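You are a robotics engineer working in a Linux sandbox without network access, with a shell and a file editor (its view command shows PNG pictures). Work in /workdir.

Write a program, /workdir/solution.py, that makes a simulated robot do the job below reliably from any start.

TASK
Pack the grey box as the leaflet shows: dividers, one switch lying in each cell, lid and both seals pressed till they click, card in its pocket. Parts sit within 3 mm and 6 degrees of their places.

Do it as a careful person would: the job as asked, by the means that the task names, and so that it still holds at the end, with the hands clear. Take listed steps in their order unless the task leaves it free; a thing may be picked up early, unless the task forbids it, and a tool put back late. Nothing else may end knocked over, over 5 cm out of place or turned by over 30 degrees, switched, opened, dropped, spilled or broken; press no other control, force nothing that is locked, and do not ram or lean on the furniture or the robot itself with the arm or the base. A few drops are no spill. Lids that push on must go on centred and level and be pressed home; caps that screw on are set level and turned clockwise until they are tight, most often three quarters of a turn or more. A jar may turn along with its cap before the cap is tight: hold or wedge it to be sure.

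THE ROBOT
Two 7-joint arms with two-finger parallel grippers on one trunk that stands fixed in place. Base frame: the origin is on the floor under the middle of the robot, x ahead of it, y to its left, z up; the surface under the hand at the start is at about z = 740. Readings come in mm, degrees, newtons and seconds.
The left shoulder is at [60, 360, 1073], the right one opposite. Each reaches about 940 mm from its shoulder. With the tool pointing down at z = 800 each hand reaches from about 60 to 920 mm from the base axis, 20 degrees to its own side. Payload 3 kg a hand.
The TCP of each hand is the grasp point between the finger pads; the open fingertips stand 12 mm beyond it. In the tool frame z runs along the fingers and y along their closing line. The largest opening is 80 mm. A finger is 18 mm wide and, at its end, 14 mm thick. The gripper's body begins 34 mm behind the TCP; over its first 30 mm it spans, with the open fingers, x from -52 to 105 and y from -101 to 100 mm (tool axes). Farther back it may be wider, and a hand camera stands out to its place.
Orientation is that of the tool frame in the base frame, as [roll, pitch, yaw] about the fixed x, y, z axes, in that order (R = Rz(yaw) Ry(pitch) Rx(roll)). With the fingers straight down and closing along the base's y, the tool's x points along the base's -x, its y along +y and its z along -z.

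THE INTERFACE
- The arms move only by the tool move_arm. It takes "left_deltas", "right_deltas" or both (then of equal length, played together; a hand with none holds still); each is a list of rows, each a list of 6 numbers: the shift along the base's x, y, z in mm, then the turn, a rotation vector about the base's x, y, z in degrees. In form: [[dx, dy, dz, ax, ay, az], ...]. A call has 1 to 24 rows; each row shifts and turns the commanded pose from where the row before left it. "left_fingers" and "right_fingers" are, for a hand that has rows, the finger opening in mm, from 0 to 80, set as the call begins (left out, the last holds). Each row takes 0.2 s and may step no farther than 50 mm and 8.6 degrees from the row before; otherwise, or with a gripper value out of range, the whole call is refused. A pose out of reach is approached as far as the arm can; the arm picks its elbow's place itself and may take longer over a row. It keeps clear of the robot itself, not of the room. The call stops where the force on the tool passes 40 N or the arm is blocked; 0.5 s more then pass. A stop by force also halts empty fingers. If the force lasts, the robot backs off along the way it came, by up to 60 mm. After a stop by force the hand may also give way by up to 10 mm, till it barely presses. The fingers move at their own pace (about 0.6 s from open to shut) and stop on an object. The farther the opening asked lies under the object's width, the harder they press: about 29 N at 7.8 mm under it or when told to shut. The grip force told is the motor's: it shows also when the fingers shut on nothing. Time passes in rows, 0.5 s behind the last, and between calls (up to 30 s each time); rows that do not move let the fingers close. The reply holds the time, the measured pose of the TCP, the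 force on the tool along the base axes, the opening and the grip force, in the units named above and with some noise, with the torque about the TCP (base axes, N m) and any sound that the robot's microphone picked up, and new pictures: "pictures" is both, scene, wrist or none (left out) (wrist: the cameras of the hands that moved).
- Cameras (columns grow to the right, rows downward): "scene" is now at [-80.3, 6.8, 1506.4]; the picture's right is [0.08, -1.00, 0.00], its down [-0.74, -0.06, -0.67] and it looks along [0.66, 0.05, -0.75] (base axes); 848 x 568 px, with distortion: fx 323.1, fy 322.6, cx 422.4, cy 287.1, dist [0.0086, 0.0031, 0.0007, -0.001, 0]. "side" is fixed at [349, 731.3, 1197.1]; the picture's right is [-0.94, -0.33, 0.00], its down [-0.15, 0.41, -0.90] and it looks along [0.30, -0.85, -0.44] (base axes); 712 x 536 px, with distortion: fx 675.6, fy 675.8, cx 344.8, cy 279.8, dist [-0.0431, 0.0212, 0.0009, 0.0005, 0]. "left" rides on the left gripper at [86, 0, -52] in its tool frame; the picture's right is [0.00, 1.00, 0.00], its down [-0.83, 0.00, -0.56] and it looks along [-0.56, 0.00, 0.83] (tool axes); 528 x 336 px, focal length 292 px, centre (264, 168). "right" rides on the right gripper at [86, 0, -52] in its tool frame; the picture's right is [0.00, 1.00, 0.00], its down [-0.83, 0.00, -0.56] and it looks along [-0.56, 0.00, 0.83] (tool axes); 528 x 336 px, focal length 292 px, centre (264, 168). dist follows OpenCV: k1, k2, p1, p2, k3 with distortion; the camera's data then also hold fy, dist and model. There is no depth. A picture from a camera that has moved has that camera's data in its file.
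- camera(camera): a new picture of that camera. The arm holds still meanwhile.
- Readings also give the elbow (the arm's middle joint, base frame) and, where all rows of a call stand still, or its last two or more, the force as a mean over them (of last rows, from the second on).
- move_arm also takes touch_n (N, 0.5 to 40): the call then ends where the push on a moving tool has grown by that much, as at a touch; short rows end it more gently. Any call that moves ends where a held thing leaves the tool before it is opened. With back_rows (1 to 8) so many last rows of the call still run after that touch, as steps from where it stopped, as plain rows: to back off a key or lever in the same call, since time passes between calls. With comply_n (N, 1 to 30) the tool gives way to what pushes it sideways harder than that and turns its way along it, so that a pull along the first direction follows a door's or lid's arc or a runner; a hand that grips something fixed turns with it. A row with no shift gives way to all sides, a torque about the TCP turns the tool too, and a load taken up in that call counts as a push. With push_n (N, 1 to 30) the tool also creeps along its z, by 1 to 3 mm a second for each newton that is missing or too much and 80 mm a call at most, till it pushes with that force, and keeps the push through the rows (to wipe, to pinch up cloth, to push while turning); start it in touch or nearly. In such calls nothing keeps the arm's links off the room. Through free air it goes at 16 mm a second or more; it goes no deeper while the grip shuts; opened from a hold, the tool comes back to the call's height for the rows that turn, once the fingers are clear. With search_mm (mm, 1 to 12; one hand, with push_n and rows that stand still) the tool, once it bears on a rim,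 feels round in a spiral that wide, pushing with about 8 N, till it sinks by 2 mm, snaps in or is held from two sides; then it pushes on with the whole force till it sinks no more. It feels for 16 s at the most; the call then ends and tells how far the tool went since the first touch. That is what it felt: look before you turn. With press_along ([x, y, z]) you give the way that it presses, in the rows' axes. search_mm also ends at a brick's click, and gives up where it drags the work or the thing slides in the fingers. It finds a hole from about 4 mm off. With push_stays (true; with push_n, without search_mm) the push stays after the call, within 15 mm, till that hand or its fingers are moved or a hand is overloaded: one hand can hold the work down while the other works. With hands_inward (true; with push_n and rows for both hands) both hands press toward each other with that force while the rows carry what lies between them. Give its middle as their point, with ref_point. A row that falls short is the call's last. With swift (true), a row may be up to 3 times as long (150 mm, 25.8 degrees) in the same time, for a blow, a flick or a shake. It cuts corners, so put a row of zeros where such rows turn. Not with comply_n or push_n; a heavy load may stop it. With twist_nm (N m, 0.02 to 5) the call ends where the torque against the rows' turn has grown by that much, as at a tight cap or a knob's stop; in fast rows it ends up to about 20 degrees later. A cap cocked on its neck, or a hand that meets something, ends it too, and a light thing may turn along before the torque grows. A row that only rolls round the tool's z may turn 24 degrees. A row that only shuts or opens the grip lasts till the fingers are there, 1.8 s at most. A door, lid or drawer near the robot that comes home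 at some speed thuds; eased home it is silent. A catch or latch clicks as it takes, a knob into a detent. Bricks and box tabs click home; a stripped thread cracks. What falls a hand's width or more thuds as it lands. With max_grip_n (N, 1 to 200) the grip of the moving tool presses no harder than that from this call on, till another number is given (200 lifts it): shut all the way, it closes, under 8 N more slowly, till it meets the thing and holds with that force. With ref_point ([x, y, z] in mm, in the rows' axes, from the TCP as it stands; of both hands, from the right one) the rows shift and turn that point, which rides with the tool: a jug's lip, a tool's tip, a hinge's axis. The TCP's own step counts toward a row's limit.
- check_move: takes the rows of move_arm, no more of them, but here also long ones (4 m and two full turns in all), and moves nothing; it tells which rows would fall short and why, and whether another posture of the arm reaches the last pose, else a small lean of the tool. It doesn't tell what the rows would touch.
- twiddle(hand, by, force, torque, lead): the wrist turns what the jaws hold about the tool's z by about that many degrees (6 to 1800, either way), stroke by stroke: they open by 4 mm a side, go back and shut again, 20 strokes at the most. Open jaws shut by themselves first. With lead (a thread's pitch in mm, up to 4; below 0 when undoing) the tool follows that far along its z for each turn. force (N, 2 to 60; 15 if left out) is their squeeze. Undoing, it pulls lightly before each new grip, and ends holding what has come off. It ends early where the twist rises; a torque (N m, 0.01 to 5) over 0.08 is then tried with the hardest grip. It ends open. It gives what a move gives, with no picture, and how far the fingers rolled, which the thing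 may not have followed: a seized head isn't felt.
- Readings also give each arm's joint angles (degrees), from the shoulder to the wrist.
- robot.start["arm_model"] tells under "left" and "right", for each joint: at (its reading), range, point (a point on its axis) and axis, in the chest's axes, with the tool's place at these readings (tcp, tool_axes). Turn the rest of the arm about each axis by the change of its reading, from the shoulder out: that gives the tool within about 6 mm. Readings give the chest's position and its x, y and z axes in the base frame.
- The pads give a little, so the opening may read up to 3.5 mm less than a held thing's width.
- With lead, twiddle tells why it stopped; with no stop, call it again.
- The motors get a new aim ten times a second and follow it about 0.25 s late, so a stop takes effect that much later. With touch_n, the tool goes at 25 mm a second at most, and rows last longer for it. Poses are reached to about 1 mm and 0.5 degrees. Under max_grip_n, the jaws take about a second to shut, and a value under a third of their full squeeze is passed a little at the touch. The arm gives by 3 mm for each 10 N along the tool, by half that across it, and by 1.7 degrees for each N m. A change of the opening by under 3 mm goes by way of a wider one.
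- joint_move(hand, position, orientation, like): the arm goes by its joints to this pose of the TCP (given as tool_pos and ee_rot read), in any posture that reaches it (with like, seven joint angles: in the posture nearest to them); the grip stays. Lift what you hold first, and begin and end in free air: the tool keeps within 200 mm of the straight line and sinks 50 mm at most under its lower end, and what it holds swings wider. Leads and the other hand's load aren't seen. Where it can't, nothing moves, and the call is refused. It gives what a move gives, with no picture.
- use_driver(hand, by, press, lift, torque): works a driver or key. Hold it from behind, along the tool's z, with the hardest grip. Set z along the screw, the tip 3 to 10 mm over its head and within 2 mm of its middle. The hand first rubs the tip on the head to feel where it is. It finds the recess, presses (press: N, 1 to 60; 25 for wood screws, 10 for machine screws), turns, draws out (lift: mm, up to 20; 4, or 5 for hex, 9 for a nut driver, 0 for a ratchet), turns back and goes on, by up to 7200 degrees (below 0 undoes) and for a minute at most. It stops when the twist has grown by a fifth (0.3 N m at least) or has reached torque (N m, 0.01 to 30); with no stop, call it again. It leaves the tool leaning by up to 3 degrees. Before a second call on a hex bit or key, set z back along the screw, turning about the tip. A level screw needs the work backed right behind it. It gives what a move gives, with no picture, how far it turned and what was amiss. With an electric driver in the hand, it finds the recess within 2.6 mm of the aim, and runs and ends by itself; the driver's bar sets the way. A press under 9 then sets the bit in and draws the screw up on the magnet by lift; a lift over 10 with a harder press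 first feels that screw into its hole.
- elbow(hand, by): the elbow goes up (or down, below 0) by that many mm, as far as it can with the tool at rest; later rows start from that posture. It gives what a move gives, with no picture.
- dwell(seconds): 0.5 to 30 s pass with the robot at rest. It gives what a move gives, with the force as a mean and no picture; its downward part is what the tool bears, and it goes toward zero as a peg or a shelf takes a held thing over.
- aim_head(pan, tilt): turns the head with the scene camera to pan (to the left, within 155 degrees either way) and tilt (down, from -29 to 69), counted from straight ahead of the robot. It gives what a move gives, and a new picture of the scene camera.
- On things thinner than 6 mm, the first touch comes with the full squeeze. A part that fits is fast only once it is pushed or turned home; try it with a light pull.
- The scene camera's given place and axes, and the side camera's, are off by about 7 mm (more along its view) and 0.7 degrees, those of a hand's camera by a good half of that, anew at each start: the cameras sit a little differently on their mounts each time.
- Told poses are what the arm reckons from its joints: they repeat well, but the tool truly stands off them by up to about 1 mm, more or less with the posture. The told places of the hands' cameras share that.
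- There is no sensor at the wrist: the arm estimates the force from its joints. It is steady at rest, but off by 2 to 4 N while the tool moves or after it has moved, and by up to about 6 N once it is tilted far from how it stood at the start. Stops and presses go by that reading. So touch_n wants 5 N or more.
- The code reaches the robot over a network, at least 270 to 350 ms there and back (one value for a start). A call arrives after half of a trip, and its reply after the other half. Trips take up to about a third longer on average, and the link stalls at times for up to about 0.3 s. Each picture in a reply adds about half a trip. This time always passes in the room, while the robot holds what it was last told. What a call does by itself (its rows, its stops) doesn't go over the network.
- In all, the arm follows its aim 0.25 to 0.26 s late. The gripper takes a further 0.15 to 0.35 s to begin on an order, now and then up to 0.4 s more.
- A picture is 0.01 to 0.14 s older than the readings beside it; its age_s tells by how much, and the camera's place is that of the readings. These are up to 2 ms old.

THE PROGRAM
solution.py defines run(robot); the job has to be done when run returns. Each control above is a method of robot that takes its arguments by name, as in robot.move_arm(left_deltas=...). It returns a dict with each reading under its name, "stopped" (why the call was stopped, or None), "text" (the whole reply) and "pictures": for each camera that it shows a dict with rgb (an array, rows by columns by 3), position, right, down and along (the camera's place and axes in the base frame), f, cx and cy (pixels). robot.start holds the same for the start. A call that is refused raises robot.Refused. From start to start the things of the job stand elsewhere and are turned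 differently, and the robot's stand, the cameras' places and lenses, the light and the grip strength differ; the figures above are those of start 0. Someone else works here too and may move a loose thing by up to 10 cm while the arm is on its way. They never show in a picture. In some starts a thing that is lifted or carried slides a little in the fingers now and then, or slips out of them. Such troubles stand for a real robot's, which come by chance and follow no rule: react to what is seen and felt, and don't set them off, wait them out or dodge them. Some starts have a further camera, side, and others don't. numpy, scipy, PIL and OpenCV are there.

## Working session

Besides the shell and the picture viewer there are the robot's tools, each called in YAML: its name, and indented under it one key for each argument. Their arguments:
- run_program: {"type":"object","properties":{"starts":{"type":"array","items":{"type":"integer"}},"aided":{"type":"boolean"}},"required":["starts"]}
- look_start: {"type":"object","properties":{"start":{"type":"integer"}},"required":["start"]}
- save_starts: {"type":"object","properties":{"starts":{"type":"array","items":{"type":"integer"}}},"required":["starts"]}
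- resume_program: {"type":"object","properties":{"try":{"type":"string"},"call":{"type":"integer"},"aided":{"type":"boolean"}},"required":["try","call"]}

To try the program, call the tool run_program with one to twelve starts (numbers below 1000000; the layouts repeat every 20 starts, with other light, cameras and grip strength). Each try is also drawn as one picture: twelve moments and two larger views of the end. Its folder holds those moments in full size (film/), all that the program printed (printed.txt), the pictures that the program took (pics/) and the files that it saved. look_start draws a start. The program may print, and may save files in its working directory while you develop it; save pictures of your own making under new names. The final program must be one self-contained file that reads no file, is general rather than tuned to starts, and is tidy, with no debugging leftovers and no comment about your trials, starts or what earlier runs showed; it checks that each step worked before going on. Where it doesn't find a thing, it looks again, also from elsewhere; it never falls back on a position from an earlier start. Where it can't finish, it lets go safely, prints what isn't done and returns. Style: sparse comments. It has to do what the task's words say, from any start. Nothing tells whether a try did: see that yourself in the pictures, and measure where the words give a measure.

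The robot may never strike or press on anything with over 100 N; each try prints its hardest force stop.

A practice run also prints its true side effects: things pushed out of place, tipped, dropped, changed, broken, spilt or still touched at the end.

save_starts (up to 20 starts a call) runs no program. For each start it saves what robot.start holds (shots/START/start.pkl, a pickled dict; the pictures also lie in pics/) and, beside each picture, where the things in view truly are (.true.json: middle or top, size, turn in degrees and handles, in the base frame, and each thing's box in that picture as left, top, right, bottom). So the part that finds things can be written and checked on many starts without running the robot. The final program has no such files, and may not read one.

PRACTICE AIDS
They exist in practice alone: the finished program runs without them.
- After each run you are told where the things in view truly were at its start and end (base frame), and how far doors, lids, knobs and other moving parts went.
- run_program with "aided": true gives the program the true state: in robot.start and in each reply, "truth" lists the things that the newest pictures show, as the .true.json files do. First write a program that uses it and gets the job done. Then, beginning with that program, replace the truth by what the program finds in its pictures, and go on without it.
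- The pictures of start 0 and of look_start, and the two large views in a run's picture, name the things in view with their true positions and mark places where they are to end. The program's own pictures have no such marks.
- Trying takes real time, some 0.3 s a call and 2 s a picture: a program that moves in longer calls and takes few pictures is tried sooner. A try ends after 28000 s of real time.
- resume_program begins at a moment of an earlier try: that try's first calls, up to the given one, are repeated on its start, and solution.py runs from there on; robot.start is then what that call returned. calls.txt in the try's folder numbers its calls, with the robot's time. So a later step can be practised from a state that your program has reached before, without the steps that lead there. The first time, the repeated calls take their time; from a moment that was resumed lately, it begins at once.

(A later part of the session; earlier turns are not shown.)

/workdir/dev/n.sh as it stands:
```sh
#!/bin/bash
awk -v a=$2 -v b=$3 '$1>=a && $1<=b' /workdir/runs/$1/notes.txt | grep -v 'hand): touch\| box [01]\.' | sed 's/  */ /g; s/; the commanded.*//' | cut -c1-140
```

```bash
cd /workdir; dev/n.sh 047_start19 97 293 | grep -v "box 3\|ADMIT\|track\|held\|UNW" | cut -c1-120 | head -75
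```

```text
97 locate [(0.72, 0.54, 515), (0.68, 0.48, 464), (0.68, 0.49, 471), (0.61, 0.43, 498)]
100 locate [(0.85, 0.67, 476), (0.68, 0.49, 462), (0.65, 0.48, 513), (0.63, 0.45, 412)]
100 located switch 0.85 0.67 [ 37.33 25.33 24.8 -14.33 70.49 8.89]
100 PLAN switch drag 1.30 right [ 763.65 -187.23 -58.5 ] [ 760.59 -215.12 -69.18] hold 0 90.00 0.00
104 feel True [ 1.08 0.85 7.21 0.11 -0.08 0.29] [ 0.3 -0.2 0.8]
109 locate [(1.05, 0.83, 383), (0.99, 0.83, 383), (0.7, 0.48, 326), (0.69, 0.49, 357)]
109 located switch 1.05 0.83 [ 56.48 23.66 26.13 -29.06 177.07 0.86]
109 PLAN switch drag 4.06 right [ 765.78 -206.07 0.11] [ 777.44 -209.62 -0.1 ] hold 0 90.00 0.00
113 feel True [1.07 0.33 5.41 0.17 0.1 0.42] [0.2 1.1 1.1]
118 located switch 1 0.87 [ 61.58 33.57 26.01 -1.36 179.28 -0.26]
118 PLAN switch set down 56.36 right [ 776.48 -209.24 -0.91] [ 475.17 -394.89 -1.11] hold 7.40 -0.00 1.00
124 grip 7.00 [0.6 0.2 0.1]
126 MOVE set down 45.76 right [ 475.16 -394.88 761.82 157.64 86.3 -1.12]
130 feel True [-0.12 -0.12 1.44 -0.29 -0.09 0.4 ] [ 0.5 -0.2 2.6]
132 PLAN switch pack 4.91 right [615.09 94.5 -3.58] [-64.33 28.25 0. ] hold 7.40 0.00 0.00
138 grip 7.00 [0.3 0.1 1.6]
140 MOVE pack 3.45 right [-64.33 28.25 4. 0. 0. 0. ]
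145 gap 0.41
150 DONE switch
150 PLAN switch pack 5.97 right [705.13 12.43 -0.75] [ 0. 28.25 0. ] hold 7.40 0.00 0.00
156 grip 7.00 [ 1. -0.1 2.1]
158 MOVE pack 2.83 right [ 0. 28.25 4. 0. 0. 0. ]
160 SABOTAGE switch [-34.53 24.44 65.34]
163 TROUBLE a part slipped out of the fingers
166 locate [(1.02, 0.83, 489), (0.73, 0.57, 515), (0.65, 0.49, 515), (0.64, 0.44, 440)]
166 located switch 1.02 0.83 [-19.01 29.36 19.29 -3.8 53.26 4.12]
166 PLAN switch set down 62.99 right [ 755.9 -130.97 -68.09] [ 600. -170. -18.25] hold 7.40 180.00 13.00
171 feel True [ 0.19 -0.55 4.98 -0.17 -0.13 0.29] [ 0.4 0. -0.3]
172 TROUBLE the fingers missed a switch
175 located switch 1 0.84 [-19.17 28.61 19.53 -3.83 53.24 7.21]
175 PLAN switch drag 1.39 right [ 755.41 -130.93 -65.01] [ 753.71 -130.38 -62.92] hold 0 90.00 0.00
179 feel True [ 1.06 -0.1 9.11 0.13 -0.06 0.18] [-1.1 -0.3 3.4]
184 located switch 1 0.85 [-18.68 28.93 19.46 -3.06 52.93 5.01]
184 PLAN switch set down 39.92 right [ 755.69 -131.29 -67.25] [ 600. -170. -18.2] hold 7.40 180.00 13.00
189 feel True [ 0.51 -0.2 3.91 -0.08 0.14 0.37] [-0.6 0.6 0.8]
190 TROUBLE the fingers missed a switch
193 located switch 1 0.82 [-18.65 28.85 19.47 -2.99 53. 5.46]
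193 PLAN switch set down 41.10 right [ 755.75 -131.33 -66.78] [ 600. -170. -18.19] hold 7.40 180.00 13.00
198 feel True [ 0.02 0.07 4.01 0.1 -0.37 0.47] [-0.8 -0.7 1.9]
199 TROUBLE the fingers missed a switch
202 located switch 1 0.83 [-19.32 27.88 19.36 -4.06 53.07 8.27]
202 PLAN switch set down 48.60 right [ 755.1 -130.76 -63.95] [ 600. -170. -18.16] hold 7.40 180.00 13.00
207 feel True [ 1.54 -0.59 6.75 -0.12 -0.04 0.34] [-1.4 -0.1 0.7]
208 TROUBLE the fingers missed a switch
211 located switch 1 0.85 [-19.18 27.64 19.4 -4.62 53.11 8.89]
211 PLAN switch set down 51.07 right [ 755.08 -130.9 -63.3 ] [ 600. -170. -18.13] hold 7.40 180.00 13.00
216 feel True [ 0.53 -0.91 5.66 0.02 -0.1 0.53] [-0.9 0.8 1.2]
217 TROUBLE the fingers missed a switch
220 located switch 1 0.84 [-19.11 27.53 19.69 -4.82 53.21 9.02]
220 PLAN switch set down 46.63 right [ 754.93 -131.16 -63.15] [ 600. -170. -18.14] hold 7.40 180.00 13.00
225 feel True [ 1.13 -1.27 6.91 0.28 0.06 0.16] [-0.8 1.2 2.5]
226 TROUBLE the fingers missed a switch
229 located switch 1 0.85 [-19.65 26.49 19.8 -6.09 53.47 12. ]
229 PLAN switch drag 1.39 right [ 753.88 -130.73 -60.11] [ 757.08 -134.79 -65.5 ] hold 0 90.00 0.00
233 feel True [ 0.15 0.59 9.07 0.22 -0.01 0.46] [ 0.5 -1. 0.8]
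238 located switch 1 0.84 [-18.23 28.35 19.16 -3.5 51.96 6.97]
238 PLAN switch set down 44.34 right [ 756.07 -131.75 -65.48] [ 600. -170. -18.14] hold 7.40 180.00 12.00
243 feel True [ 0.29 -1.45 3.21 0.28 0.05 0.43] [ 0.6 -0.1 1. ]
244 TROUBLE the fingers missed a switch
247 located switch 1 0.83 [-18.28 28.52 19.11 -3.39 51.9 6.85]
247 PLAN switch set down 46.32 right [ 756.24 -131.74 -65.59] [ 600. -170. -18.12] hold 7.40 180.00 12.00
252 feel True [ 0.56 -0.57 4.39 0.07 -0.11 0.51] [-1. 0.1 2. ]
253 TROUBLE the fingers missed a switch
256 located switch 1 0.84 [-18.22 27.53 19.33 -4.85 51.83 9.77]
256 PLAN switch drag 1.52 right [ 755.32 -131.95 -62.66] [ 761.02 -132.19 -72.39] hold 0 90.00 0.00
260 feel True [ 0.74 0.94 8.69 -0.18 -0.08 0.44] [ 0.9 -0.1 0.5]
265 located switch 1 0.84 [-17.74 31.05 18.8 -1.68 51.48 -0.97]
265 PLAN switch drag 1.55 right [ 758.9 -131.66 -73.39] [ 761.95 -134.94 -73.65] hold 0 90.00 0.00
269 feel True [ 0.91 -0.24 9.71 0.12 -0.08 0.49] [0.9 0.3 0.9]
274 located switch 1 0.84 [-17.39 31.68 18.72 -1.62 51.36 -2.07]
274 PLAN switch drag 1.52 right [ 759.64 -131.83 -74.51] [ 760.24 -137.94 -71.86] hold 0 90.00 0.00
278 feel True [ 0.49 -0.29 9.73 0.13 -0.18 0.68] [-0.2 0.5 1.5]
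283 located switch 1 0.84 [-15.45 31.17 18.27 -0.58 48.81 0.11]
283 PLAN switch drag 1.46 right [ 759.47 -134.03 -72.92] [ 758.53 -129.85 -71. ] hold 0 90.00 0.00
287 feel True [ 1.03 0.41 9.47 -0.12 0.08 0.62] [-0.6 0.2 2.2]
```

```bash
cd /workdir && wc -l src/* && cat build.sh && cat src/d_arm.py
```

```text
  201 src/a_geometry.py
   90 src/b_models.py
  415 src/c_vision.py
  148 src/d_arm.py
  129 src/e_kinds.py
  292 src/f_bench.py
  172 src/g_plan.py
  306 src/h_task.py
 1753 total
#!/bin/bash
# usage: build.sh [extra files...]   (no args: final, without dev lines and logger)
cd /workdir
if [ $# = 0 ]; then cat src/*.py | grep -v '# dev$' > solution.py; else cat src/*.py "$@" > solution.py; fi
python3 -c "import ast;ast.parse(open('solution.py').read())"; wc -l solution.py


# ---------------------------------------------------------------- an arm

class Trouble(Exception):
    """A step did not go as it should."""


def upright(x, y, z, heading=0.0):
    return shift(x, y, z) @ turn(z=heading) @ DOWN


def lean_of(pose):
    """The shortest turn that takes straight down to the tool's z."""
    return unit(np.cross((0, 0, -1), pose[:3, 2])) * (180 - tilt_of(pose))


class Arm:
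    def __init__(self, robot, side):
        self.robot, self.side = robot, side
        self.sign = 1 if side == 'left' else -1
        self.shoulder = np.array([60, 360 * self.sign, 1073])
        self.mount, self.table = MOUNT, TABLE
        self.load, self.clicked = None, False
        self.read(robot.start)
        self.aim, self.easy_joints = self.pose, self.joints

    def read(self, reply):
        self.pose = shift(*reply[f'{self.side}_tool_pos'])
        self.pose[:3, :3] = Rotation.from_euler('xyz', reply[f'{self.side}_ee_rot'], degrees=True).as_matrix()
        self.opening, self.joints = reply[f'{self.side}_opening'], list(reply[f'{self.side}_joint angles'])
        self.force = np.array(reply[f'{self.side}_wrist_force'])
        self.clicked |= any(sound in str(reply.get('heard')) for sound in ('snap', 'click'))

    def twist(self, pose):
        """The tool's heading, counted so that the wrist can turn there, and how far that is from mid-range."""
        out = pose[:3, 3] - self.shoulder
        middle = np.degrees(np.arctan2(out[1], out[0])) - 45 * self.sign
        off = wrap(yaw_of(turn(*-lean_of(pose)) @ pose @ DOWN) - middle)
        return middle + off, abs(off)

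    def path(self, start, goal, pace=45.0, swing=8.0):
        a, b = (np.r_[pose[:3, 3], lean_of(pose), self.twist(pose)[0]] for pose in (start, goal))
        count = int(max(norm((b - a)[:3]) / pace, norm((b - a)[3:]) / swing) + 0.999999)
        return [shift(*p[:3]) @ turn(*p[3:6]) @ turn(z=p[6]) @ DOWN for p in np.linspace(a, b, count + 1)]

    def rows(self, goals, *speeds):
        paths = [self.path(a, b, *speeds) for a, b in zip((self.aim,) + goals, goals)]
        return [step_between(a, b).tolist() for path in paths for a, b in zip(path, path[1:])]

    def go(self, *goals, pace=45.0, rest=0, fingers=None, look=False, **options):
        rows = self.rows(goals, pace) + [[0] * 6] * (rest + look) or [[0] * 6]
        if fingers is not None:
            options[f'{self.side}_fingers'] = float(fingers)
        for first in range(0, len(rows), 24):
            if look and first + 24 >= len(rows):
                options['pictures'] = 'wrist'
            reply = self.robot.move_arm(**{f'{self.side}_deltas': rows[first:first + 24]}, **options)
            self.read(reply)
            short = any('out of reach' in key for key in reply)
            if reply['stopped'] or short:
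                break
        self.aim = goals[-1] if goals else self.aim
        lag = step_between(self.aim, self.pose)
        if reply['stopped'] or norm(lag[:3]) > 2.5:
            self.aim = stepped(self.aim, lag * (1, 1, 1, 0, 0, 0))
        if norm(lag[3:]) > 1.2:
            self.aim = stepped(self.aim, lag * (0, 0, 0, 1, 1, 1))
        if self.load:
            self.load.pose = self.pose @ inv(self.load.grasp)
            if self.opening < self.load.width / 4:
                self.load = None
                raise Trouble('a part slipped out of the fingers')
        if reply['stopped'] and not {'touch_n', 'push_n'} & set(options):
            raise Trouble(reply['stopped'])
        if short and not look and norm(lag) > 3:
            raise Trouble(f'the {self.side} arm fell short')
        return reply

    def look(self, *goals, **options):
        return View(self, self.go(*goals, look=True, **options)['pictures'][self.side])

    def way(self, goal, height):
        """Up, across and down, so that the tool travels at least this high over the table."""
        level = max(self.table + height, min(self.aim[2, 3], goal[2, 3]))
        return [raised(pose, max(0, level - pose[2, 3])) for pose in (self.aim, goal)] + [goal]

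    def feel(self, *goals, force=7.0, pace=5.0):
        """A slow move that ends at a touch; tells whether it did. The next move makes up for the arm's lag."""
        touched = self.go(*goals, pace=pace, touch_n=force)['stopped'] is not None
        if touched: note('   feel', touched, step_between(goals[-1], self.pose), self.force)  # dev
        self.aim = stepped(self.aim, step_between(self.aim, self.pose) * (0.5, 0.5, 0.5, 0, 0, 0))
        return touched

    def grip(self, opening, force=200):
        self.go(fingers=min(opening, 80), max_grip_n=force)
        return self.opening

    def release(self, room=10.0):
        """Where there is little room the grip is eased first, so that the jaws overshoot less."""
        self.load, held = None, self.opening
        if room < 5:
            self.grip(held - 0.3)
        self.grip(held + room)

    def press(self, force):
        """Pushes down and takes off the sideways force that this raises.

        Beyond the 30 N that can be asked for, the arm's give of 0.3 mm a newton makes up the rest.
        """
        if force <= 30:
            self.go(rest=6, push_n=force, press_along=[0, 0, -1])
        deeper = np.clip(0.3 * (force - norm(self.force)), 0, 1.5) if force > 30 else 0
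        if force > 12:
            self.go(shift(*0.13 * self.force[:2], -deeper) @ self.aim, rest=3)
        note('   press', force, self.pose[:3, 3], self.force, self.clicked)  # dev

    def click(self, forces):
        """Presses harder and harder until a click has been heard, then eases off."""
        for force in itertools.takewhile(lambda _: not self.clicked, forces):
            self.press(force)
        self.press(4)
        return self.clicked

    def unwind(self):
        """Brings the elbow, which wanders in wide turns of the wrist, back over the arm."""
        angles = Rotation.from_matrix(self.aim[:3, :3]).as_euler('xyz', degrees=True)
        with suppress(self.robot.Refused):
            self.read(self.robot.joint_move(hand=self.side, position=self.aim[:3, 3].tolist(),
                                            orientation=angles.tolist(), like=self.easy_joints))
        note('UNWIND', self.side, self.joints, step_between(self.aim, self.pose))  # dev

    def strain(self, pose):
        """A cost that grows toward the ends of the arm's reach and of the wrist's turn."""
        axis = pose[:3, 2]
        flange = pose[:3, 3] - 207 * axis - self.shoulder
        along = flange @ axis
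        stretch = np.hypot(along, norm(flange - along * axis) - 88)
        twist = self.twist(pose)[1]
        if not 240 < stretch < 716 or twist > 157:
            return np.inf
        nearness = np.array([ramp(stretch, 630, 716), ramp(stretch, 350, 240), ramp(twist, 100, 157)])
        return nearness ** 2 @ (7, 4, 3) + stretch / 500

    def reaches(self, *goals):
        reply = self.robot.check_move(**{f'{self.side}_deltas': self.rows(goals, 300, 80)[:24]})
        if f'{self.side} hand would fall short' in reply: note('   check', reply.get(f'{self.side} hand would fall short'))  # dev
        return f'{self.side} hand would fall short' not in reply
```

```bash
cd /workdir && cat src/h_task.py
```

```text
# ---------------------------------------------------------------- the job

class Packer:
    def __init__(self, robot):
        self.arms = [Arm(robot, 'left'), Arm(robot, 'right')]
        self.bench = Bench(self.arms)
        self.part = self.slot = None
        self.audited = False

    def todo(self):
        return [slot for slot in LEAFLET if not any(part.slot is slot for part in self.bench.parts)]

    def work(self):
        self.bench.survey()
        tries, trouble = Counter(), Trouble('a part does not stay in its place')
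        while self.todo():
            kind = self.todo()[0].kind
            tries[len(self.todo())] += 1
            if max(tries.values()) > 30:
                raise trouble
            if not self.bench.loose(kind):
                self.bench.seek(kind)
            try:
                if self.part:
                    self.recover()
                elif kind is BOX_LID and not self.audited:
                    self.audit()
                else:
                    self.advance()
            except Trouble as latest:
                trouble = latest
                note('TROUBLE', trouble)  # dev

    def choose(self):
        """The planner for the easiest of the parts that are due, once all of their kind are shared out to slots."""
        bench, due = self.bench, self.todo()[0]
        parts = bench.loose(due.kind)
        crowdings = [bench.crowding(part) for part in parts]
        planners = np.array([[Planner(bench, part, slot, crowding) for part, crowding in zip(parts, crowdings)]
                             for slot in self.todo()[:len(parts)] if slot.kind is due.kind])
        costs = np.array([[min([plan.cost for plan in p.direct] + [AWKWARD + 5]) for p in row] for row in planners])
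        costs = costs * [[1 + 0.2 * (row[0].slot.step == due.step)] for row in planners]
        pairs = [pair for pair in zip(*linear_sum_assignment(costs)) if planners[pair].slot.step == due.step]
        settled = {p.part for p in planners.flat if p.corrections}
        strays = [p for p in planners.flat if bench.over_box(p.part) and p.part not in settled and p.slot.step == due.step]
        return min(strays, key=lambda p: norm(p.part.middle - (bench.box @ p.slot.places[0])[:3, 3]),
                   default=planners[min(pairs, key=lambda pair: costs[pair])])

    def advance(self):
        """Packs one part of the leaflet's present step, or brings it into a better place."""
        planner = self.choose()
        part, self.part, self.slot, self.audited = planner.part, planner.part, planner.slot, False
        for plan in planner.plans():
            note('PLAN', part.kind.name, plan.move.how, plan.cost, plan.arm.side, six_of(part.pose)[[0, 1, 5]], six_of(plan.move.goal)[[0, 1, 5]], 'hold', plan.hold.width, yaw_of(plan.hold.grasp @ DOWN).round(), norm(lean_of(part.pose @ plan.hold.grasp)).round())  # dev
            self.bench.use(plan.arm)
            start, end = part.pose @ plan.hold.grasp, self.goal_of(plan.move) @ plan.hold.grasp
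            if plan.arm.reaches(start @ shift(z=-70), start, raised(start, 60), raised(end, 60), end):
                if self.bench.measured_by is not plan.arm and not self.bench.over_box(part):
                    self.bench.measure_box(plan.arm)
                if plan.move.how == 'drag':
                    self.drag(plan.arm, part, plan.hold.grasp, plan.move.goal)
                    return
                self.pick(plan.arm, part, plan.hold)
                self.bring(part)
                self.part = None
                return
        raise Trouble(f'a {part.kind.name} is out of reach')

    def goal_of(self, move):
        return self.bench.box @ move.goal if move.how == 'pack' else move.goal

    def within_reach(self, arm, part, move):
        tool = self.goal_of(move) @ part.grasp
        if not move.hold:
            return arm.reaches(*arm.way(tool, 90))
        taker, second = self.bench.other(arm), move.goal @ move.hold.grasp
        return (arm.reaches(*arm.way(tool, 90), tool @ shift(z=-STAND_OFF))
                and taker.reaches(*taker.way(second @ shift(z=-STAND_OFF), 200), second))

    def bring(self, part, may_pack=True):
        """Goes on with a held part, as it now sits in the fingers, until the hands are empty."""
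        for _ in range(6):
            arm = next((arm for arm in self.arms if arm.load), None)
            if not arm:
                return
            self.bench.use(arm)
            planner = Planner(self.bench, part, self.slot, self.bench.crowding(part))
            moves = planner.moves(arm, Hold(part.grasp, part.width), may_pack)
            move = next((move for move in moves if self.within_reach(arm, part, move)), None)
            if not move:
                break
            note('MOVE', move.how, move.cost, arm.side, six_of(move.goal))  # dev
            {'pack': self.pack, 'set down': self.set_down, 'hand over': self.hand_over}[move.how](arm, part, move)
        raise Trouble(f'no way was found for a {part.kind.name}')

    def recover(self):
        self.bring(self.part, may_pack=False)
        part, self.part = self.part, None
        self.find_again(part)

    def find_again(self, part):
        self.bench.parts.remove(part)
        found = self.bench.seek(part.kind, part.pose)
        found.tried, found.corrections = part.tried, part.corrections
        self.admit(found)

    def admit(self, part):
        """Counts a part as packed if it lies well within the tolerance of a free place."""
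        part.slot = None
        share = min((0.6 if part.kind is DOOR_SWITCH else 0.75) + 0.1 * part.corrections, 1)
        for slot in self.todo():
            for place in slot.places if slot.kind is part.kind and not part.kind.presses else ():
                off = step_between(*(pose @ shift(*part.shape.middle) for pose in (self.bench.box @ place, part.pose)))
                if norm(off) < 15: note('ADMIT', part.kind.name, six_of(inv(self.bench.box @ place) @ part.pose))  # dev
                if max(norm(off[:3] / (3, 3, 5)), norm(off[3:] / 6)) < share:
                    part.slot, part.place = slot, place
                    return
        part.corrections += self.bench.over_box(part)

    def audit(self):
        """A last look at the switches before the lid hides them."""
        bench = self.bench
        views = bench.circle(*bench.box[:2, 3])
        if not bench.track_box(views):
            bench.measure_box(views[0].arm)
            return
        self.audited = True
        for part in [part for part in bench.parts if part.slot and part.kind is DOOR_SWITCH]:
            self.check(views, part)

    def drag(self, arm, part, grasp, goal):
        start = part.pose @ grasp
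        step = step_between(start, goal @ grasp) * (1, 1, 0, 0, 0, 1)
        arm.go(*self.bench.route(arm, raised(start, 45)), fingers=0, rest=2)
        touched = arm.feel(raised(start, 7)) or arm.feel(raised(start, -5), force=5, pace=2)
        if touched and (arm.pose - start)[2, 3] < 5:
            pressed = raised(arm.aim, -1.4)
            arm.go(pressed, stepped(pressed, step), pace=2, rest=2)
            part.pose = stepped(start, step) @ inv(grasp)
        arm.go(raised(arm.aim, 4), raised(arm.aim, 45), pace=10)

    def pick(self, arm, part, hold):
        bench = self.bench
        lookout = part.pose @ hold.grasp @ shift(z=-70)
        if hold.width <= 3:
            lookout = min((upright(*part.middle + (0, 0, 85), arm.twist(lookout)[0] + aside) for aside in (70, -70)), key=arm.strain)
        view = arm.look(*bench.route(arm, raised(lookout, max(0, TABLE + 90 - lookout[2, 3]))), fingers=80)
        if bench.over_box(part):
            bench.track_box([view], 1.5)
        if not bench.track([view], part):
            raise Trouble(f'a {part.kind.name} is not where it was')
        bench.chart(view)
        part.tried.append(id(hold))
        self.seize(arm, part, hold)
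        part.tried.clear()
        arm.go(raised(arm.aim, 40 if bench.over_box(part) else 20), pace=7)

    def seize(self, arm, part, hold):
        tool = part.pose @ hold.grasp
        arm.go(tool @ shift(z=-70), tool @ shift(z=-45), fingers=hold.width + hold.room, rest=2)
        if not (arm.feel(tool @ shift(z=-15)) or arm.feel(tool)) or norm(step_between(tool, arm.pose)[:3]) < 2.5:
            if part.kind.racked and hold.width > 3:
                arm.feel(tool @ shift(z=6), force=5, pace=2)
            opening = arm.grip(0, 8 if part.kind is KANBAN and hold.width > 3 else 200)
            note('   grip', opening, arm.force)  # dev
            if max(hold.width - 2.5, hold.width / 4) < opening < hold.width + 1.5:
                along_pads = six_of(inv(tool) @ arm.pose) * (1, 0, 1, 0, 1, 0)
                part.grasp, part.width, arm.load = hold.grasp @ nudge(along_pads), hold.width, part
                return
            arm.grip(max(opening + 4, hold.width + hold.room))
        arm.go(arm.aim @ shift(z=-70), pace=20)
        raise Trouble(f'the fingers missed a {part.kind.name}')

    def measure(self, view, part):
        """Finds how a part sits in the fingers, between which it may have slid or swung."""
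        def fitted(pitch, spread):
            pads = view.tool @ shift(z=6)
            return Fit([view], part.shape, pads @ turn(y=pitch) @ shift(z=-6) @ inv(part.grasp), spread, frame=pads)

        slide = {PUSH_SEAL: 0.4, KANBAN: 2.5}.get(part.kind, 1)
        fit = fitted(0, (slide, 0.5, 0.3, 0.3, 1, 0.3))
        note('held', part.kind.name, fit.support, fit.count, fit.x, view.opening, fit=fit)  # dev
        swung = [fitted(pitch, (1.5 * slide, 0.5, 3, 0.3, 8, 0.3)) for pitch in (0, 15, -15, 30, -30)]
        fit = max([fit] + [f for f in swung if f.support > fit.support + 0.15], key=lambda f: f.evidence)
        if fit in swung: note('  SWUNG', fit.support, fit.count, six_of(inv(view.tool) @ fit.pose @ part.grasp), fit=fit)  # dev
        part.pose, part.grasp = fit.pose, inv(fit.pose) @ view.tool

    def carry(self, arm, part, pose):
        view = arm.look(*self.bench.route(arm, pose @ part.grasp), pace=30)
        self.measure(view, part)
        return view

    def lower(self, arm, part, goal, stages):
        for x, y, height in stages:
            if arm.feel(raised(goal @ shift(x, y) @ part.grasp, height)):
                break

    def set_down(self, arm, part, move):
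        self.carry(arm, part, raised(move.goal, 55))
        self.lower(arm, part, move.goal, descent(25, 10, -1.5))
        if part.kind.racked and tilt_of(move.goal) < 1:
            arm.press(12)
        arm.release()
        arm.go(arm.aim @ shift(z=-45), pace=15)

    def hand_over(self, arm, part, move):
        """The taking hand looks at the part from two sides before it grips."""
        self.carry(arm, part, move.goal)
        taker, tool = self.bench.other(arm), part.pose @ move.hold.grasp
        aside = min((tool @ shift(z=-STAND_OFF) @ turn(z=roll) for roll in (60, -60)), key=taker.strain)
        views = [taker.look(*taker.way(aside, 200), fingers=80), taker.look(tool @ shift(z=-STAND_OFF), tool @ shift(z=-90))]
        for spread in ((2.5, 2.5, 2.5, 8, 8, 8), (1, 1, 1, 3, 3, 3)):
            fit = Fit(views, part.shape, part.pose, spread, [(hand_shape(part.width), arm.pose)])
            note('offered', fit.support, fit.count, fit.x, fit=fit)  # dev
            part.pose = fit.pose if fit.support > 0.6 else part.pose
        taker.grip(move.hold.width + move.hold.room)
        self.seize(taker, part, move.hold)
        arm.release()
        arm.go(arm.aim @ shift(z=-STAND_OFF), pace=25)
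        self.bench.measure_box(taker)

    def insert(self, arm, part, goal):
        """Lowers a part into its seat; tells whether it got there."""
        def gap():
            return (arm.pose - goal @ part.grasp)[2, 3]

        self.lower(arm, part, goal, part.kind.stages)
        note('   gap', gap())  # dev
        if part.kind in (SHORT_DIVIDER, LONG_DIVIDER) and gap() < 14:
            arm.press(12)
        if part.kind in (BOX_LID, KANBAN) and 2 < gap() < 14:
            arm.press(7)
        if gap() < {PUSH_SEAL: 7.5, DOOR_SWITCH: 6}.get(part.kind, 3):
            return True
        arm.go(raised(arm.aim, part.kind.hover - gap()), pace=8)
        return False

    def snap(self, arm, goal):
        """Presses on a seal with the shut fingers, since they would meet the lid first if they held it."""
        top = goal[:3, 3] + (0, 0, SEAL.corners[:, 2].max())
        arm.go(shift(*top - arm.aim[:3, 3] + (0, 0, 9)) @ arm.aim @ shift(z=-12), fingers=0, rest=3)
        if not arm.click(PUSH_SEAL.presses):
            arm.go(raised(arm.aim, 35), pace=15)
            raise Trouble('a seal did not click')

    def pack(self, arm, part, move):
        bench, kind, place = self.bench, part.kind, move.goal
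        seat = place @ self.slot.lean
        offsets = np.array([(0, 0), (0, 0), (0.9, 0.4), (-0.9, -0.4), (0.9, -0.4), (-0.9, 0.4)])
        for offset in offsets * (3 if kind is PUSH_SEAL else 1):
            view = self.carry(arm, part, shift(-110 * (kind is BOX_LID), 0, kind.hover) @ bench.box @ seat)
            if not kind.fits(part.grasp):
                return
            arm.clicked = False
            if bench.track_box([view], 0.8, adopt=kind is not DOOR_SWITCH):
                if kind is BOX_LID:
                    arm.go(raised(bench.box @ seat @ part.grasp, kind.hover), pace=30)
                if self.insert(arm, part, shift(*arm.aim[:2, :2] @ offset) @ bench.box @ seat):
                    break
            if kind is not BOX_LID:
                bench.measure_box(arm)
        else:
            if kind is DOOR_SWITCH:
                bench.inspect(kind, (bench.box @ place)[:2, 3])
            bench.measured_by = None
            raise Trouble(f'a {kind.name} does not go in')
        if kind is BOX_LID and not arm.click(kind.presses):
            raise Trouble('the lid did not click')
        arm.release(3.4 if kind is DOOR_SWITCH else 8)
        arm.go(arm.aim @ shift(z=-16), pace=8)
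        if kind is PUSH_SEAL:
            self.snap(arm, bench.box @ place)
        part.slot, part.place, self.part = self.slot, place, None
        arm.go(raised(arm.aim, 30), pace=15)
        view = bench.measure_box(arm)
        note('DONE', kind.name)  # dev
        if not kind.presses:
            self.check([view], part)

    def check(self, views, part):
        if self.bench.track(views, part):
            self.admit(part)
        else:
            self.find_again(part)

    def finish(self):
        with suppress(Trouble):
            self.bring(self.part, may_pack=False)
        for arm in self.arms:
            with suppress(Trouble):
                if arm.load:
                    arm.feel(raised(arm.aim, arm.table - arm.aim[2, 3]))
                    arm.release()
                self.bench.park(arm)


def run(robot):
    packer = Packer(robot)
    try:
        packer.work()
    except (Trouble, robot.Refused) as trouble:
        steps = dict.fromkeys(slot.step for slot in packer.todo())
        print(f'Stopped: {trouble}. Not done: {", ".join(steps)}.')
    packer.finish()
```

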